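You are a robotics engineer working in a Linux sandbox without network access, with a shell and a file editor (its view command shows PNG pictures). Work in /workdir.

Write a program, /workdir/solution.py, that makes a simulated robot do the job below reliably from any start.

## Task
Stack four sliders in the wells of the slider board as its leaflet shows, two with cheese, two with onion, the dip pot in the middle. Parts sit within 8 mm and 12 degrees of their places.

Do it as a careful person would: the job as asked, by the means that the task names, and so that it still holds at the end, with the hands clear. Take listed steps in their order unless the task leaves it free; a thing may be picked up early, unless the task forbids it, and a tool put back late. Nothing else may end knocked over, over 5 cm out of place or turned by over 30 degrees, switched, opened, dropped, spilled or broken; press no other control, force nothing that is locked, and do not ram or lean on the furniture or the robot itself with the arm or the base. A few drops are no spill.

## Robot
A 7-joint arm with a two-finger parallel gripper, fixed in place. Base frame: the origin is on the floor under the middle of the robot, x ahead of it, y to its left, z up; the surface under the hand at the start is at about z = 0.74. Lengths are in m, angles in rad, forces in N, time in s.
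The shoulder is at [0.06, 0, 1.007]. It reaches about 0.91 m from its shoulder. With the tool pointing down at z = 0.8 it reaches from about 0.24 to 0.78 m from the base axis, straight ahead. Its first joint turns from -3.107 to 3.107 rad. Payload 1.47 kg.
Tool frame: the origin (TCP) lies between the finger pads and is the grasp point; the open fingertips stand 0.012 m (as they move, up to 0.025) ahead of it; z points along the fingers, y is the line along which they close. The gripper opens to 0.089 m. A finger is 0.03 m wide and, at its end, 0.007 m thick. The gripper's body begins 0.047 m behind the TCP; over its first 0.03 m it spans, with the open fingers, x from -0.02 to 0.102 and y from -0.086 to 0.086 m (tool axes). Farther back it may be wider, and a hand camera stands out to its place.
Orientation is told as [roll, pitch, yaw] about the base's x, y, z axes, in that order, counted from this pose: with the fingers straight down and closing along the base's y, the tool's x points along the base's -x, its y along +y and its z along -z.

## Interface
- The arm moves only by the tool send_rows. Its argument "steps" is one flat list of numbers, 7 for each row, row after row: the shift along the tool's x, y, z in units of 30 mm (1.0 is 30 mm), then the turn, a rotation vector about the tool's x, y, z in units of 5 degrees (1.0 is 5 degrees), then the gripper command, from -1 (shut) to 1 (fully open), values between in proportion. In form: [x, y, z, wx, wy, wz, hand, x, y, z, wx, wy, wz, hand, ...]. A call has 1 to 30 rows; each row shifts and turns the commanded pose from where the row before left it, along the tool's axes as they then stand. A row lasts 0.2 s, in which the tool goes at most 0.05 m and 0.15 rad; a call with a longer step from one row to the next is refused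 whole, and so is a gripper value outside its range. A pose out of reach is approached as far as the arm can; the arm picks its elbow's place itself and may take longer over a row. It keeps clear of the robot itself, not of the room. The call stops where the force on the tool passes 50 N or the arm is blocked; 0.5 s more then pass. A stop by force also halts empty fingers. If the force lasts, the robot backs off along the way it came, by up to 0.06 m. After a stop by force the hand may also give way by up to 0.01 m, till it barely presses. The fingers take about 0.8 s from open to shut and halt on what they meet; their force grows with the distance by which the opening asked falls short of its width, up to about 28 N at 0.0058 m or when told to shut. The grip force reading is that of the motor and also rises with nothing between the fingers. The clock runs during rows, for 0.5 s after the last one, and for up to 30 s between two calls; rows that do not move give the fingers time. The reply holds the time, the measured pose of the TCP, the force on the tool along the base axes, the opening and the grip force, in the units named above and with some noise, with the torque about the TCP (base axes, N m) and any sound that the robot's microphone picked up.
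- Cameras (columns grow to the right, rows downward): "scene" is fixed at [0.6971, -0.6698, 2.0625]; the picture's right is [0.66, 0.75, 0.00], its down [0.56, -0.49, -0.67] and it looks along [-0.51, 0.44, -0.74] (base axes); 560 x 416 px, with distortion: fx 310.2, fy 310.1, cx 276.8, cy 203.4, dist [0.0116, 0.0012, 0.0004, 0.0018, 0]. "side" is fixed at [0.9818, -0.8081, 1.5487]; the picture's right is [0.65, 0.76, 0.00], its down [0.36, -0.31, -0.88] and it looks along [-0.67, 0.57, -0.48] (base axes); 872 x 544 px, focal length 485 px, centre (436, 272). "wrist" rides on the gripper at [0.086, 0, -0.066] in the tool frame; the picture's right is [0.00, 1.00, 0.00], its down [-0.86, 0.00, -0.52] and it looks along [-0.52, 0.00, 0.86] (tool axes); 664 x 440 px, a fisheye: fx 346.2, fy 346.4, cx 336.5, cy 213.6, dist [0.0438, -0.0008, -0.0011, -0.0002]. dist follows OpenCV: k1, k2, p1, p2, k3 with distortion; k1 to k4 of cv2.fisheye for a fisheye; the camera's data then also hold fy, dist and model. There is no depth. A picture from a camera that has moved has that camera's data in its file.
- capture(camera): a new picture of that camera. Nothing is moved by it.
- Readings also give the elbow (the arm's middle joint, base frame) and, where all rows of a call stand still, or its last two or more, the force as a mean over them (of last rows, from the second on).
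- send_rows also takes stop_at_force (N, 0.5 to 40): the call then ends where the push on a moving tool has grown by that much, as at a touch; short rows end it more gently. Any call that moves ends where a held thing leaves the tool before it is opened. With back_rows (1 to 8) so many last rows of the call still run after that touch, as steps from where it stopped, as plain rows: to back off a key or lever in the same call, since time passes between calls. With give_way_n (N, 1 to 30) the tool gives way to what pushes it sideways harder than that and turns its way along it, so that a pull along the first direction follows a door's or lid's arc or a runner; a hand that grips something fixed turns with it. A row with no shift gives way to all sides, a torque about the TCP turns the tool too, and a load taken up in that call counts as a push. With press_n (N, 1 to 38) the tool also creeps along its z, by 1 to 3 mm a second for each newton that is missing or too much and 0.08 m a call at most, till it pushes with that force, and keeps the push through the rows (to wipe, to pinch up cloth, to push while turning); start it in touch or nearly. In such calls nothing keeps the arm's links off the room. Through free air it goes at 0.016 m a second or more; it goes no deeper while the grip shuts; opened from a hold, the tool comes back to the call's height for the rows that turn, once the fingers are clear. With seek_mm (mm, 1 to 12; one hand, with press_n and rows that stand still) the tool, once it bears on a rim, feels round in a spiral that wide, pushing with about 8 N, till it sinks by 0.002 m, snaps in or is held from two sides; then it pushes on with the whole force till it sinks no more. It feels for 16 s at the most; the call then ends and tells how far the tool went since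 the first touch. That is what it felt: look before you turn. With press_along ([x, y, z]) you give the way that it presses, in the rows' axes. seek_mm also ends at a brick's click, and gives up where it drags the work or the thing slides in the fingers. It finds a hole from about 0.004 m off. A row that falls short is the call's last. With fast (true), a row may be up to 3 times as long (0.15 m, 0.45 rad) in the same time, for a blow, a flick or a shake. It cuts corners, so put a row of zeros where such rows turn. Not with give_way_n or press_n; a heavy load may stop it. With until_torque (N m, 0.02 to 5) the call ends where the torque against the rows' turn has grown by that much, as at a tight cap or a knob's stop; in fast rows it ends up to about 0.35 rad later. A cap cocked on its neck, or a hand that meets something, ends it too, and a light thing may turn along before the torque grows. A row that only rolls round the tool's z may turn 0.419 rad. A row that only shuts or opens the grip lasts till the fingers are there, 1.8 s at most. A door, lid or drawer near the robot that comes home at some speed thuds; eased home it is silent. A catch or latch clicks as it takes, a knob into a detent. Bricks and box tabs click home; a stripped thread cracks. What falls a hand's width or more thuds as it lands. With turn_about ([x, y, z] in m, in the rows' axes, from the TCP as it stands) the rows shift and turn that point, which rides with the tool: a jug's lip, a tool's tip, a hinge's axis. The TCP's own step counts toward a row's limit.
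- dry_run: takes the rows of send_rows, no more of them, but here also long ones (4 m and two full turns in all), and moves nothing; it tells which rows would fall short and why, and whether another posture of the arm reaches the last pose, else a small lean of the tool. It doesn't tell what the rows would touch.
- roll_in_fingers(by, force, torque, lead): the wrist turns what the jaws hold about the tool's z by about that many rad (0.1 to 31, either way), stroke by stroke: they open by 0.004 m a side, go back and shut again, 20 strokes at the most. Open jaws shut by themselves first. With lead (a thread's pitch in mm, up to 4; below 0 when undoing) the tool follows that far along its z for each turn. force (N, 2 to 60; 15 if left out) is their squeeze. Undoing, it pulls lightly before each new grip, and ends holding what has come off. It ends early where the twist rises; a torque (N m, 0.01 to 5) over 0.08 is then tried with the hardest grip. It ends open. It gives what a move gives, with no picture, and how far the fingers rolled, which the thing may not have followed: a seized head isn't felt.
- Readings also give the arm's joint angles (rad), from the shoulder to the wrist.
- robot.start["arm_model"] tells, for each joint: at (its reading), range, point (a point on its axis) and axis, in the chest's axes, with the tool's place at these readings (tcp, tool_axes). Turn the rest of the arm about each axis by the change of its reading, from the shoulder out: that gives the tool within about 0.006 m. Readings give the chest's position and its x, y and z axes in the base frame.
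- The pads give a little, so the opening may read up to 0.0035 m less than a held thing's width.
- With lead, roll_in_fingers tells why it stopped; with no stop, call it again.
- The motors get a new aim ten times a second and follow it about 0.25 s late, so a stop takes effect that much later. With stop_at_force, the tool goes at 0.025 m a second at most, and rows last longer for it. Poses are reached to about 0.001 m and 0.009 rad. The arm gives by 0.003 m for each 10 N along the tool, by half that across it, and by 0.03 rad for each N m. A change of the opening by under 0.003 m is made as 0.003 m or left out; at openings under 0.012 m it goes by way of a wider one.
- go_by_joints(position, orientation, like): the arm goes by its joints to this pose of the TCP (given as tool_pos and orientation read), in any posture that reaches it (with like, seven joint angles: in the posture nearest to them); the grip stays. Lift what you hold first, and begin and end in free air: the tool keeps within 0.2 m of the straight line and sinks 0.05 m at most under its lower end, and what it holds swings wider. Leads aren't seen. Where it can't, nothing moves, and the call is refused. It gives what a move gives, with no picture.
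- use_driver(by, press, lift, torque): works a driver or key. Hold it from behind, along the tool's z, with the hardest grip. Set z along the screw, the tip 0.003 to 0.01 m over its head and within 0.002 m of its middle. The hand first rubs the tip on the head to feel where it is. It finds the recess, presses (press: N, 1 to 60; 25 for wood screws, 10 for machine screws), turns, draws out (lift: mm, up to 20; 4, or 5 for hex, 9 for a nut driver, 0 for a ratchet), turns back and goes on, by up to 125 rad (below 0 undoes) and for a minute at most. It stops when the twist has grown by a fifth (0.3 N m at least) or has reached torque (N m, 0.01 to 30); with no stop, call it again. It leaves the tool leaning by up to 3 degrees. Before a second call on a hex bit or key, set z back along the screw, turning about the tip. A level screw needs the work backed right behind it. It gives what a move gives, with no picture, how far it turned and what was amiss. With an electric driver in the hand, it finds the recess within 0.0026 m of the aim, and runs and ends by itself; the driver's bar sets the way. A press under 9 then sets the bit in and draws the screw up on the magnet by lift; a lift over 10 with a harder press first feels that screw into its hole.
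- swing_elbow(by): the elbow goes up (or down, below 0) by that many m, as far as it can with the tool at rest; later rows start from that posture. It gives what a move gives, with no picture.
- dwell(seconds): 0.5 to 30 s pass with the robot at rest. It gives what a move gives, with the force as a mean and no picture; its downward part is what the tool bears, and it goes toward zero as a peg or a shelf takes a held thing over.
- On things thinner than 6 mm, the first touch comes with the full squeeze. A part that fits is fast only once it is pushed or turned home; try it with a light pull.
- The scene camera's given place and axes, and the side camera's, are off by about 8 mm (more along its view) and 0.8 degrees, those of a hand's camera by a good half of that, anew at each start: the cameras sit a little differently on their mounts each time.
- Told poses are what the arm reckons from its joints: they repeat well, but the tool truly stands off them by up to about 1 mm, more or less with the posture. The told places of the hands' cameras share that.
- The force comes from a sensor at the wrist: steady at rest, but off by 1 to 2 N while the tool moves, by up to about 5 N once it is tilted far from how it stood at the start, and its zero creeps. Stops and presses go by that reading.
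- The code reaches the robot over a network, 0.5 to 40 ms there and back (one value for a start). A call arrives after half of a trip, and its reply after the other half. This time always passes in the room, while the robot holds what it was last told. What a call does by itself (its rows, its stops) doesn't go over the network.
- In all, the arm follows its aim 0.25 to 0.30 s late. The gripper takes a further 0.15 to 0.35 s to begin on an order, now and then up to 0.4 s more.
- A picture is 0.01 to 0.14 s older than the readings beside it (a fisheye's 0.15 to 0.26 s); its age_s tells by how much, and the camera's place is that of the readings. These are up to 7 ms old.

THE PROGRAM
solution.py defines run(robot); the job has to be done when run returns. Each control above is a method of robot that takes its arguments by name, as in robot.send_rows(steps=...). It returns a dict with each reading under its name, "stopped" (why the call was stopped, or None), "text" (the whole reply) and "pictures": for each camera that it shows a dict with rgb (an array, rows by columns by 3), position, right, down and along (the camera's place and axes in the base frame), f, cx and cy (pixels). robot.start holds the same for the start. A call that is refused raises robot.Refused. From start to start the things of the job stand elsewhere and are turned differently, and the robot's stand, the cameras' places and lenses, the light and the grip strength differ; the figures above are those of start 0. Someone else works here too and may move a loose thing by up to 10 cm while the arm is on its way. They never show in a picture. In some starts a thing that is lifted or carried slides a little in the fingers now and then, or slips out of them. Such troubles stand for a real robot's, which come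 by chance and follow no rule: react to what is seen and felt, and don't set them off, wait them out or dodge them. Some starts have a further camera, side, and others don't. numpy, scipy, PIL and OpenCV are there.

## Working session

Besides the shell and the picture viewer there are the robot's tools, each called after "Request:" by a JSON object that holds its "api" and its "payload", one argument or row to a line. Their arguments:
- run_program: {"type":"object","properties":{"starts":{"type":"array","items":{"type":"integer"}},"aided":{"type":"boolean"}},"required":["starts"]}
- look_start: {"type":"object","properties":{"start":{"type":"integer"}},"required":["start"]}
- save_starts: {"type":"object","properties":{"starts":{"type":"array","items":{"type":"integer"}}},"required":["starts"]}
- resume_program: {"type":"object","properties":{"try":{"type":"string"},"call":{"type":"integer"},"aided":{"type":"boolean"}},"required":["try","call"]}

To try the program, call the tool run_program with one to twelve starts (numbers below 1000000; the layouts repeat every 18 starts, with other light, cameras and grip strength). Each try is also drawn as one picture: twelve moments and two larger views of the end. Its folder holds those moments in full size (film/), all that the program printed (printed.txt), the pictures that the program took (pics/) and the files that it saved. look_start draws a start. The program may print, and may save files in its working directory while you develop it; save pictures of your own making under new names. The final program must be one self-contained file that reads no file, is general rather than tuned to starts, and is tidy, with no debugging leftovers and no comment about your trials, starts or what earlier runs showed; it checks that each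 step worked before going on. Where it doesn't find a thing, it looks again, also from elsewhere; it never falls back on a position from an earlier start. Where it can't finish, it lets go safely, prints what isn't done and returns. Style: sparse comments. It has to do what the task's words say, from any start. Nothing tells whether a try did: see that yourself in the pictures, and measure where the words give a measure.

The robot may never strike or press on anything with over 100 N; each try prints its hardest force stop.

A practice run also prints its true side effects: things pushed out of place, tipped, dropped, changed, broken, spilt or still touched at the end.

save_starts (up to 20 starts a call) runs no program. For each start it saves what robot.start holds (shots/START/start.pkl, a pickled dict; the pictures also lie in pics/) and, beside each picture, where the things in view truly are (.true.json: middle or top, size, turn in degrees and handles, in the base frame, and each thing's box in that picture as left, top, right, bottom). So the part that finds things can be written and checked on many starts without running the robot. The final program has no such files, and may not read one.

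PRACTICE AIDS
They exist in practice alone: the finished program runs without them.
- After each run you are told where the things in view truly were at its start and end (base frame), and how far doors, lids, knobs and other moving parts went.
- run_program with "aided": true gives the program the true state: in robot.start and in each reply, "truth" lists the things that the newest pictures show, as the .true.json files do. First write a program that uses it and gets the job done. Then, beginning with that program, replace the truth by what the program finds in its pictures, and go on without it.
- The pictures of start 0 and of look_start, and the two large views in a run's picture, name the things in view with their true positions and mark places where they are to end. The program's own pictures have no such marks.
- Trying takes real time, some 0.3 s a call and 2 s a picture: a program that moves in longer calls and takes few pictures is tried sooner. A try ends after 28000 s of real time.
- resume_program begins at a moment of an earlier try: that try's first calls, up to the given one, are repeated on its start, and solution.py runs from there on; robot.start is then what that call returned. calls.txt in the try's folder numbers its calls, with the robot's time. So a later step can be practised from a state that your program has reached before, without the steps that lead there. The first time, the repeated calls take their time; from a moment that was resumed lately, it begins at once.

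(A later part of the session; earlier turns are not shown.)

View /workdir/v/a.png

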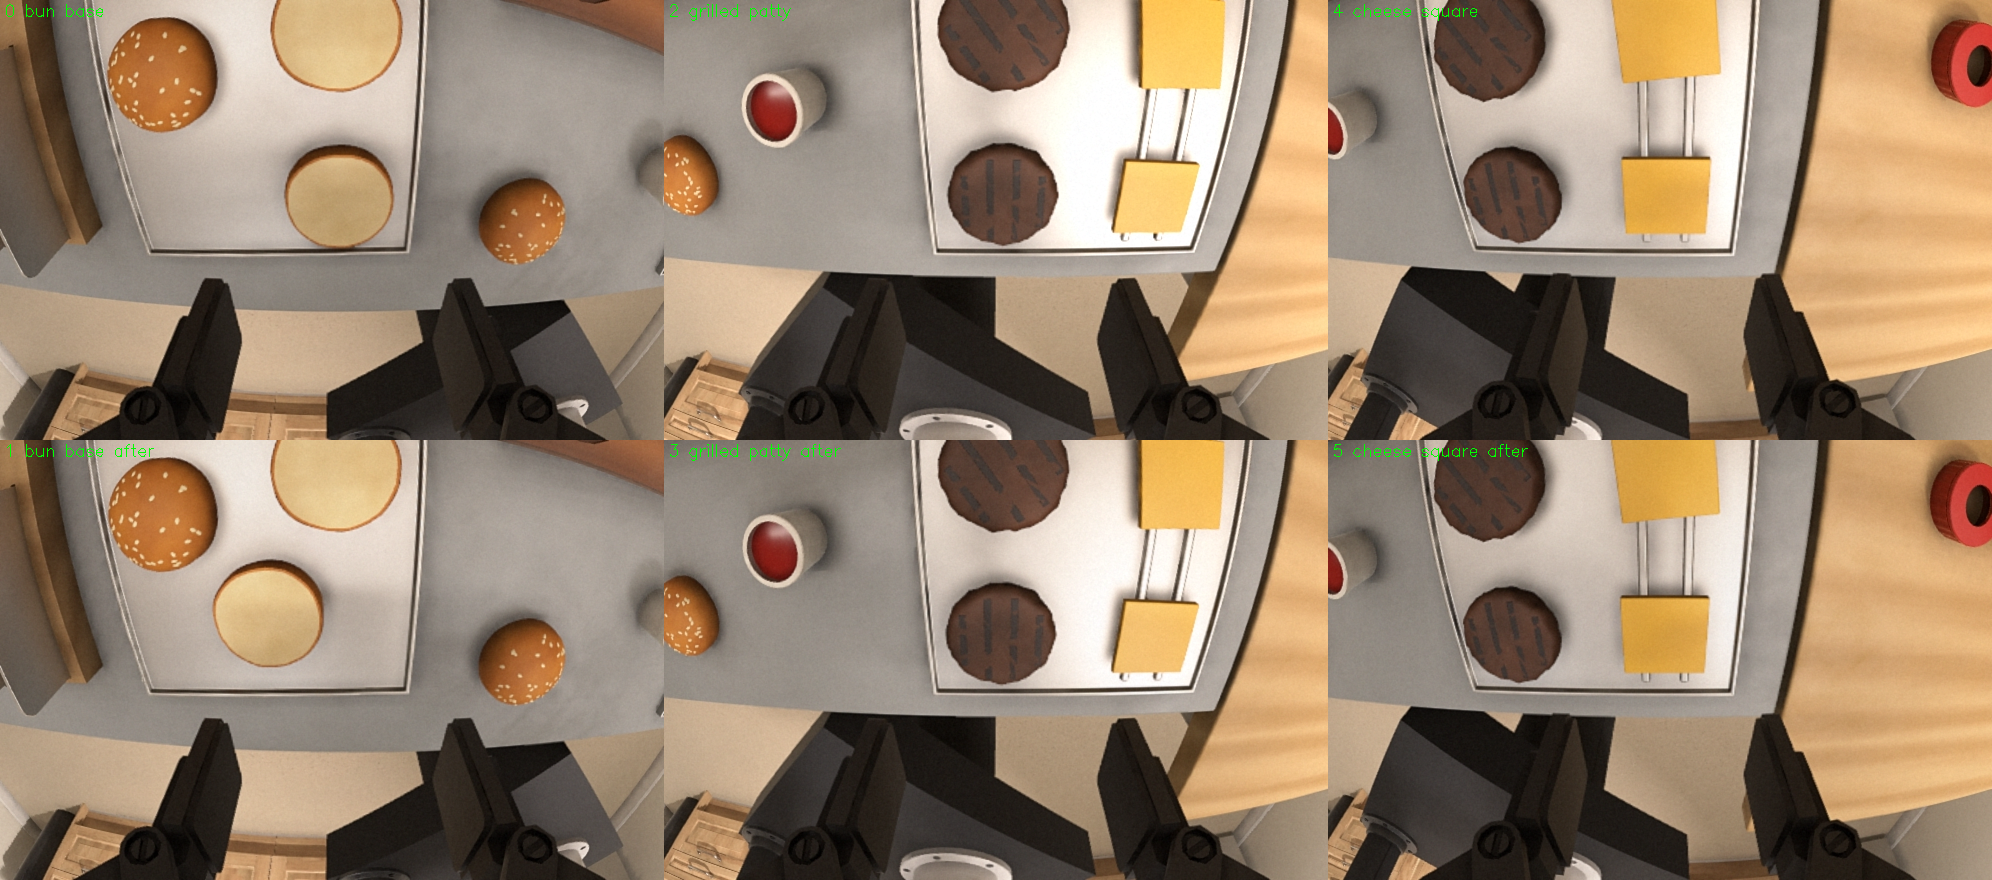

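```bash
cd /workdir; ls; cat base.py; echo ------; cat runs/007_start11/solution.py | tail -n +1 | sed -n '1,260p'; cat mos.py
```

```text
base.py
mos.py
pics
runs
shots
solution.py
start0
v
import numpy as np, pickle
from scipy.spatial.transform import Rotation as Rot
R0=np.diag([-1.,1,-1])
def Rz(a): return Rot.from_euler('z',a,degrees=True).as_matrix()
def tool(yaw,tilt=0): return Rz(yaw)@R0@Rot.from_euler('y',tilt,degrees=True).as_matrix()
def tip(w):
    y=0.035465-(0.0887-w)/2
    return 0.0123+np.sqrt(0.055**2-y*y)-0.042039
def az(p): return np.degrees(np.arctan2(p[1],p[0]-0.06))
def need(p):
    r=np.hypot(p[0]-0.06,p[1])
    for t in range(0,50):
        a=np.radians(t)
        if np.hypot(r-0.076*np.cos(a)-0.247*np.sin(a),p[2]+0.247*np.cos(a)-0.076*np.sin(a)-1.007)<0.635: return t
    return 50
class Arm:
    def __init__(s,robot): s.r=robot; s.hand=1.0; s.take(robot.start); s.q=np.array([*s.p,np.degrees(robot.start['orientation'][2]),0]); s.cR=s.R; s.log=[]
    def take(s,r):
        s.last=r; s.p=np.array(r['tool_pos']); s.R=Rot.from_euler('xyz',r['orientation']).as_matrix()@R0; return r
    def say(s,tag=''):
        r=s.last; print(tag,'t',r['time'],r['tool_pos'],r['orientation'],'F',r['contact_force'],'w',r['grip_width'],'gf',r['gripper_force'],r['stopped'] or '')
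    def move(s,p,yaw=None,tilt=None,step=0.04,rest=0,**kw):
        q=np.array([*p,s.q[3] if yaw is None else yaw,s.q[4] if tilt is None else tilt],float); d=q-s.q
        n=int(max(1,np.ceil(np.linalg.norm(d[:3])/step),np.ceil(np.linalg.norm(d[3:])/7.5)))
        rows=[]; C=s.cR
        for i in range(n):
            N=tool(*(s.q+d*(i+1)/n)[3:])
            rows.append([*(C.T@d[:3]/n/0.03),*(np.degrees(Rot.from_matrix(C.T@N).as_rotvec())/5),s.hand]); C=N
        rows+=[[0]*6+[s.hand]]*rest
        for i in range(0,len(rows),30):
            r=s.take(s.r.send_rows(steps=[float(x) for row in rows[i:i+30] for x in row],**kw))
            if r['stopped']: break
        if r['stopped']:
            s.q=s.q+d*((s.p-s.q[:3])@d[:3])/(d[:3]@d[:3]); s.cR=tool(*s.q[3:]); print('STOP',r['stopped'])
        else: s.q=q; s.cR=C
        if np.linalg.norm(s.p-s.q[:3])>0.002: print('OFF',s.p,s.q,r['text'])
        return r
    def grip(s,w,n=1):
        s.hand=float(np.clip(2*w/0.0887-1,-1,1))
        return s.take(s.r.send_rows(steps=([0]*6+[s.hand])*n))
    def pic(s,tag=''):
        c=s.r.capture(camera='wrist'); s.log.append(dict(tag=tag,pic=c['pictures']['wrist'],truth=c.get('truth'),p=s.p,R=s.R,w=s.last['grip_width'],j=s.last['joint angles'],q=s.q.copy())); return c
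    def save(s): pickle.dump(s.log,open('log.pkl','wb'))
------
import numpy as np, pickle
from scipy.spatial.transform import Rotation as Rot
R0=np.diag([-1.,1,-1])
def Rz(a): return Rot.from_euler('z',a,degrees=True).as_matrix()
def tool(yaw,tilt=0): return Rz(yaw)@R0@Rot.from_euler('y',tilt,degrees=True).as_matrix()
def tip(w):
    y=0.035465-(0.0887-w)/2
    return 0.0123+np.sqrt(0.055**2-y*y)-0.042039
def az(p): return np.degrees(np.arctan2(p[1],p[0]-0.06))
def need(p):
    r=np.hypot(p[0]-0.06,p[1])
    for t in range(0,50):
        a=np.radians(t)
        if np.hypot(r-0.076*np.cos(a)-0.247*np.sin(a),p[2]+0.247*np.cos(a)-0.076*np.sin(a)-1.007)<0.635: return t
    return 50
class Arm:
    def __init__(s,robot): s.r=robot; s.hand=1.0; s.take(robot.start); s.q=np.array([*s.p,np.degrees(robot.start['orientation'][2]),0]); s.cR=s.R; s.log=[]
    def take(s,r):
        s.last=r; s.p=np.array(r['tool_pos']); s.R=Rot.from_euler('xyz',r['orientation']).as_matrix()@R0; return r
    def say(s,tag=''):
        r=s.last; print(tag,'t',r['time'],r['tool_pos'],r['orientation'],'F',r['contact_force'],'w',r['grip_width'],'gf',r['gripper_force'],r['stopped'] or '')
    def move(s,p,yaw=None,tilt=None,step=0.04,rest=0,**kw):
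        q=np.array([*p,s.q[3] if yaw is None else yaw,s.q[4] if tilt is None else tilt],float); d=q-s.q
        n=int(max(1,np.ceil(np.linalg.norm(d[:3])/step),np.ceil(np.linalg.norm(d[3:])/7.5)))
        rows=[]; C=s.cR
        for i in range(n):
            N=tool(*(s.q+d*(i+1)/n)[3:])
            rows.append([*(C.T@d[:3]/n/0.03),*(np.degrees(Rot.from_matrix(C.T@N).as_rotvec())/5),s.hand]); C=N
        rows+=[[0]*6+[s.hand]]*rest
        for i in range(0,len(rows),30):
            r=s.take(s.r.send_rows(steps=[float(x) for row in rows[i:i+30] for x in row],**kw))
            if r['stopped']: break
        if r['stopped']:
            s.q=s.q+d*((s.p-s.q[:3])@d[:3])/(d[:3]@d[:3]); s.cR=tool(*s.q[3:])
        else: s.q=q; s.cR=C
        if np.linalg.norm(s.p-s.q[:3])>0.002: print('OFF',s.p,s.q,r['text'])
        return r
    def grip(s,w,n=1):
        s.hand=float(np.clip(2*w/0.0887-1,-1,1))
        return s.take(s.r.send_rows(steps=([0]*6+[s.hand])*n))
    def pic(s,tag=''):
        c=s.r.capture(camera='wrist'); s.log.append(dict(tag=tag,pic=c['pictures']['wrist'],truth=c.get('truth'),p=s.p,R=s.R,w=s.last['grip_width'],j=s.last['joint angles'],q=s.q.copy())); return c
    def save(s): pickle.dump(s.log,open('log.pkl','wb'))
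H={'dip pot':0.030,'bun base':0.016,'grilled patty':0.014,'cheese square':0.005,'onion slice':0.007,'bun top':0.025}
W={'dip pot':0.0322,'bun base':0.053,'grilled patty':0.0525,'cheese square':0.042,'onion slice':0.046,'bun top':0.053}
LOW={'dip pot':0.012,'bun base':0.006,'grilled patty':0.003,'cheese square':0.0,'onion slice':0.0,'bun top':0.002}
def run(robot):
    a=Arm(robot); out=open('trace.txt','w')
    prev=[dict(t) for t in robot.start['truth']]
    def T(): return a.last['truth']
    def note(tag,held=None):
        for i,(p,t) in enumerate(zip(prev,T())):
            if i==held:
                print(tag,'t',a.last['time'],t['name'],'inhand',np.round(a.R.T@(t['centre']-a.p)*1000,1),'tilt',t['tilt'],'gf',a.last['gripper_force'],'w',a.last['grip_width'],'F',a.last['contact_force'],a.last['stopped'] or '',file=out)
            elif np.linalg.norm(np.subtract(p['centre'],t['centre']))>0.0015 or abs(p['tilt']-t['tilt'])>1: print('  MOVED',tag,a.last['time'],t['name'],p['centre'],t['centre'],p['yaw'],t['yaw'],t['tilt'],'tool',a.p,file=out)
            prev[i]=dict(t)
        out.flush()
    def well(k):
        b=T()[0]; y=(b['yaw']+90-az(b['centre'])+45)%90-45+az(b['centre'])
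        return np.array(b['centre'][:2])+(Rz(y)@[*k,0])[:2]*0.052,y
    used=set(); top={}
    K=[(1,-1),(1,1),(-1,-1),(-1,1)]
    plan=[('dip pot',(0,0))]+[('bun base',k) for k in K]+[('grilled patty',k) for k in K]+[('onion slice',K[0]),('cheese square',K[2]),('cheese square',K[3])]+[('bun top',K[i]) for i in (0,2,3)]
    for name,k in plan:
      for attempt in range(3):
        i=[i for i,t in enumerate(T()) if t['name']==name and i not in used][0]
        D=T()[i]['size'][0]; a.hand=2*(D+0.012)/0.0887-1
        for again in range(3):
            t=T()[i]; c=np.array(t['centre']); w,by=well(k)
            yaw=by-180
            if name=='cheese square': yaw=(t['yaw']-yaw+45)%90-45+yaw
            tilt=max(need([*c[:2],0.85]),need([*w,0.87]))
            if np.hypot(*c[:2])>np.hypot(*T()[0]['centre'][:2])+0.1: tilt=max(tilt,22)
            s,co=np.sin(np.radians(tilt)),np.cos(np.radians(tilt))
            dx=min(0.006,0.02*s)
            R=tool(yaw,tilt); tp=tip(W[name]+0.002)
            low=R@[-0.015,0,tp]; ref=R@[-dx,0,tp-0.004]
            off=np.array([-ref[0],-ref[1],LOW[name]-low[2]])
            foot=np.array([*c[:2],t['foot_top_z'][0]])
            a.move([*(foot+off)[:2],0.865],yaw,tilt,rest=1); note('above')
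            if np.linalg.norm(np.array(T()[i]['centre'])-c)<0.002: break
        a.move(foot+off,step=0.03); note('down')
        a.grip(W[name]); note('grip',i)
        offt=R.T@off; zc=max([0.785]+list(top.values()))+0.012
        r=a.move([*(foot+off)[:2],zc+off[2]],step=0.02); note('lift',i)
        if not r['stopped']:
            w,by=well(k); off2=tool(by-180,tilt)@offt
            r=a.move(np.array([*w,zc])+off2,by-180,step=0.025,rest=1); note('carry',i)
        if not r['stopped']:
            a.pic('hover '+name); a.take(robot.dwell(seconds=0.5)); note('hover',i)
            w,by=well(k); tc=np.array(T()[i]['centre']); z=top.get(k,0.753)
            r=a.move(a.q[:3]+[*(w-tc[:2]),z+0.008-T()[i]['foot_top_z'][0]],step=0.02); note('near',i)
        if not r['stopped']:
            r=a.move(a.q[:3]-[0,0,0.012],step=0.002,stop_at_force=2.5); note('set',i)
        a.grip(D+0.012); a.take(robot.dwell(seconds=0.5)); note('open',i)
        a.move([*a.q[:2],0.885],rest=1); note('up'); a.pic('after '+name)
        t=T()[i]; w,_=well(k); e=np.linalg.norm(w-t['centre'][:2])
        print('RESULT',name,k,'tilt',tilt,'err',round(e*1000,1),t['foot_top_z'],t['tilt'],file=out)
        if e<0.005 and t['tilt']<5: used.add(i); top[k]=t['foot_top_z'][1]; break
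    a.save(); out.close()
import sys,pickle,cv2,numpy as np
L=pickle.load(open(sys.argv[1]+'/log.pkl','rb'))
idx=eval(sys.argv[2]) if len(sys.argv)>2 else range(len(L))
ims=[]
for i in idx:
    im=np.ascontiguousarray(L[i]['pic']['rgb'][:,:,::-1]); cv2.putText(im,f"{i} {L[i]['tag']}",(4,16),0,0.55,(0,255,0),1); ims.append(im)
n=3 if len(ims)>4 else 2
while len(ims)%n: ims.append(ims[0]*0)
cv2.imwrite('v/a.png',np.vstack([np.hstack(ims[i:i+n]) for i in range(0,len(ims),n)]))
```

```bash
cd /workdir; ls runs; python mos.py runs/006_start3 "[0,1,2,3,4,5,6,7,8]"; python -c "
import pickle
L=pickle.load(open('runs/006_start3/log.pkl','rb'))
for l in L: print(l['tag'],l['q'].round(3),l['pic']['position'],l['pic']['age_s'])
for t in L[0]['truth']: print(t)
"
```

```text
002_start11
003_start0
004_start0
005_start11
006_start0
006_start1
006_start10
006_start12
006_start2
006_start3
006_start4
006_start5
006_start6
006_start7
006_start8
006_start9
007_start11
007_start13
007_start14
007_start15
007_start16
007_start17
008_start13
009_start13
search [   0.462    0.298    1.05  -143.42    28.   ] [0.4963 0.3252 1.1494] 0.207
over [   0.44     0.249    1.    -122.017   28.   ] [0.463  0.2874 1.0996] 0.196
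over [   0.279    0.35     1.    -122.017   28.   ] [0.3018 0.388  1.0998] 0.217
over [ 1.18000e-01  4.51000e-01  1.00000e+00 -1.22017e+02  2.80000e+01] [0.141  0.4893 1.1005] 0.192
cal [   0.321    0.418    0.87  -122.017   25.   ] [0.3464 0.4608 0.967 ] 0.214
cal [   0.283    0.412    0.89  -202.017    0.   ] [0.362  0.3802 0.9576] 0.201
cal [  0.333   0.381   0.89  -42.017   0.   ] [0.2673 0.4396 0.9572] 0.196
bun top [  0.13    0.593   0.86  -80.813   0.   ] [0.115  0.6792 0.9263] 0.218
bun base [ 6.6000e-02  4.1900e-01  8.6000e-01 -8.0529e+01  0.0000e+00] [0.0508 0.505  0.9269] 0.206
dip pot [  0.157   0.32    0.86  -98.516   0.   ] [0.1679 0.4055 0.9267] 0.204
grilled patty [   0.431    0.3      0.86  -159.363    0.   ] [0.511  0.33   0.9263] 0.192
onion slice [   0.496    0.256    0.86  -163.697    0.   ] [0.5778 0.2806 0.9263] 0.214
cheese square [ 3.79000e-01  1.38000e-01  8.60000e-01 -1.42316e+02  0.00000e+00] [0.4452 0.1916 0.9259] 0.212
{'name': 'slider board', 'centre': [0.332, 0.435, 0.748], 'size': [0.18, 0.18, 0.017], 'yaw': -141.0, 'tilt': 0, 'foot_top_z': [0.74, 0.757]}
{'name': 'dip pot', 'centre': [0.157, 0.32, 0.755], 'size': [0.036, 0.036, 0.03], 'yaw': -54.0, 'tilt': 0, 'foot_top_z': [0.74, 0.77]}
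{'name': 'bun base', 'centre': [0.066, 0.419, 0.752], 'size': [0.056, 0.056, 0.016], 'yaw': 133.0, 'tilt': 0, 'foot_top_z': [0.744, 0.76]}
{'name': 'grilled patty', 'centre': [0.512, 0.164, 0.747], 'size': [0.056, 0.056, 0.014], 'yaw': 137.0, 'tilt': 0, 'foot_top_z': [0.74, 0.754]}
{'name': 'cheese square', 'centre': [0.379, 0.138, 0.751], 'size': [0.044, 0.044, 0.005], 'yaw': -45.0, 'tilt': 0, 'foot_top_z': [0.749, 0.754]}
{'name': 'bun top', 'centre': [0.009, 0.48, 0.756], 'size': [0.056, 0.056, 0.025], 'yaw': 133.0, 'tilt': 0, 'foot_top_z': [0.744, 0.769]}
{'name': 'bun base', 'centre': [0.127, 0.475, 0.752], 'size': [0.056, 0.056, 0.016], 'yaw': -157.0, 'tilt': 0, 'foot_top_z': [0.744, 0.76]}
{'name': 'grilled patty', 'centre': [0.32, 0.192, 0.751], 'size': [0.056, 0.056, 0.014], 'yaw': 143.0, 'tilt': 0, 'foot_top_z': [0.744, 0.758]}
{'name': 'cheese square', 'centre': [0.437, 0.197, 0.751], 'size': [0.044, 0.044, 0.005], 'yaw': -39.0, 'tilt': 0, 'foot_top_z': [0.749, 0.754]}
{'name': 'bun top', 'centre': [0.07, 0.537, 0.756], 'size': [0.056, 0.056, 0.025], 'yaw': -177.0, 'tilt': 0, 'foot_top_z': [0.744, 0.769]}
{'name': 'bun base', 'centre': [0.188, 0.531, 0.752], 'size': [0.056, 0.056, 0.016], 'yaw': -87.0, 'tilt': 0, 'foot_top_z': [0.744, 0.76]}
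{'name': 'grilled patty', 'centre': [0.253, 0.288, 0.747], 'size': [0.056, 0.056, 0.014], 'yaw': -115.0, 'tilt': 0, 'foot_top_z': [0.74, 0.754]}
{'name': 'onion slice', 'centre': [0.496, 0.256, 0.752], 'size': [0.05, 0.05, 0.007], 'yaw': -33.0, 'tilt': 0, 'foot_top_z': [0.749, 0.756]}
{'name': 'bun top', 'centre': [0.13, 0.593, 0.756], 'size': [0.056, 0.056, 0.025], 'yaw': -127.0, 'tilt': 0, 'foot_top_z': [0.744, 0.769]}
{'name': 'bun base', 'centre': [0.248, 0.588, 0.752], 'size': [0.056, 0.056, 0.016], 'yaw': -17.0, 'tilt': 0, 'foot_top_z': [0.744, 0.76]}
{'name': 'grilled patty', 'centre': [0.431, 0.3, 0.751], 'size': [0.056, 0.056, 0.014], 'yaw': -53.0, 'tilt': 0, 'foot_top_z': [0.744, 0.758]}
```

View /workdir/v/a.png

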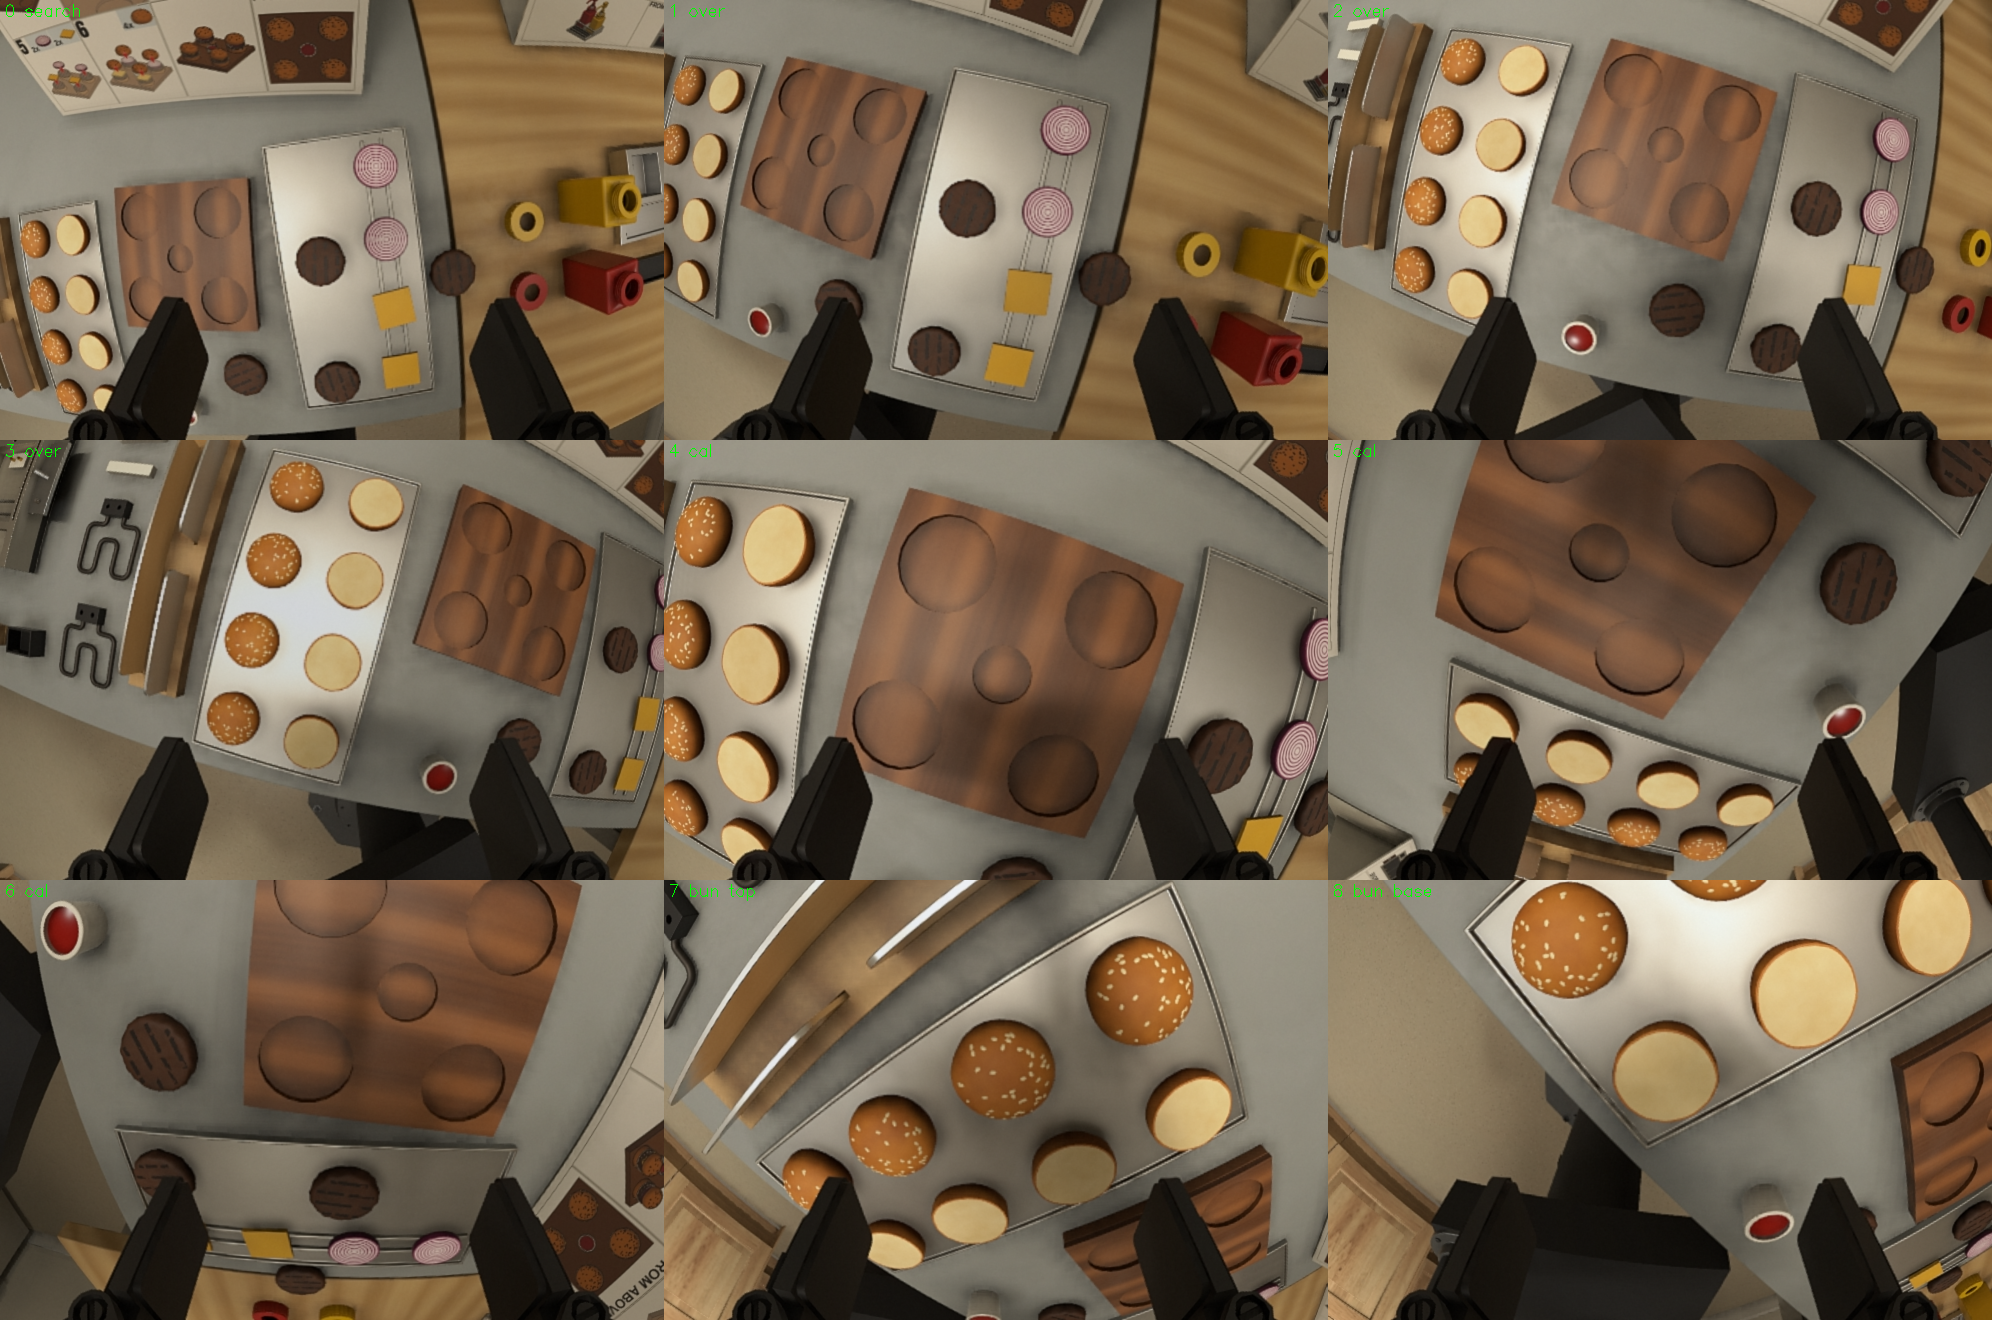

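```bash
cd /workdir; cat > m2.py <<'E'
import sys,pickle,cv2,numpy as np
k=int(sys.argv[1]); ims=[]
for s in [0,1,2,3,4,5,6,7,8,9,10,12]:
    L=pickle.load(open(f'runs/006_start{s}/log.pkl','rb'))
    im=np.ascontiguousarray(L[k]['pic']['rgb'][:,:,::-1]); cv2.putText(im,f"{s}",(4,16),0,0.55,(0,255,0),1); ims.append(im)
cv2.imwrite('v/a.png',np.vstack([np.hstack(ims[i:i+3]) for i in range(0,12,3)]))
E
python m2.py 2
```

```text
(no output)
```

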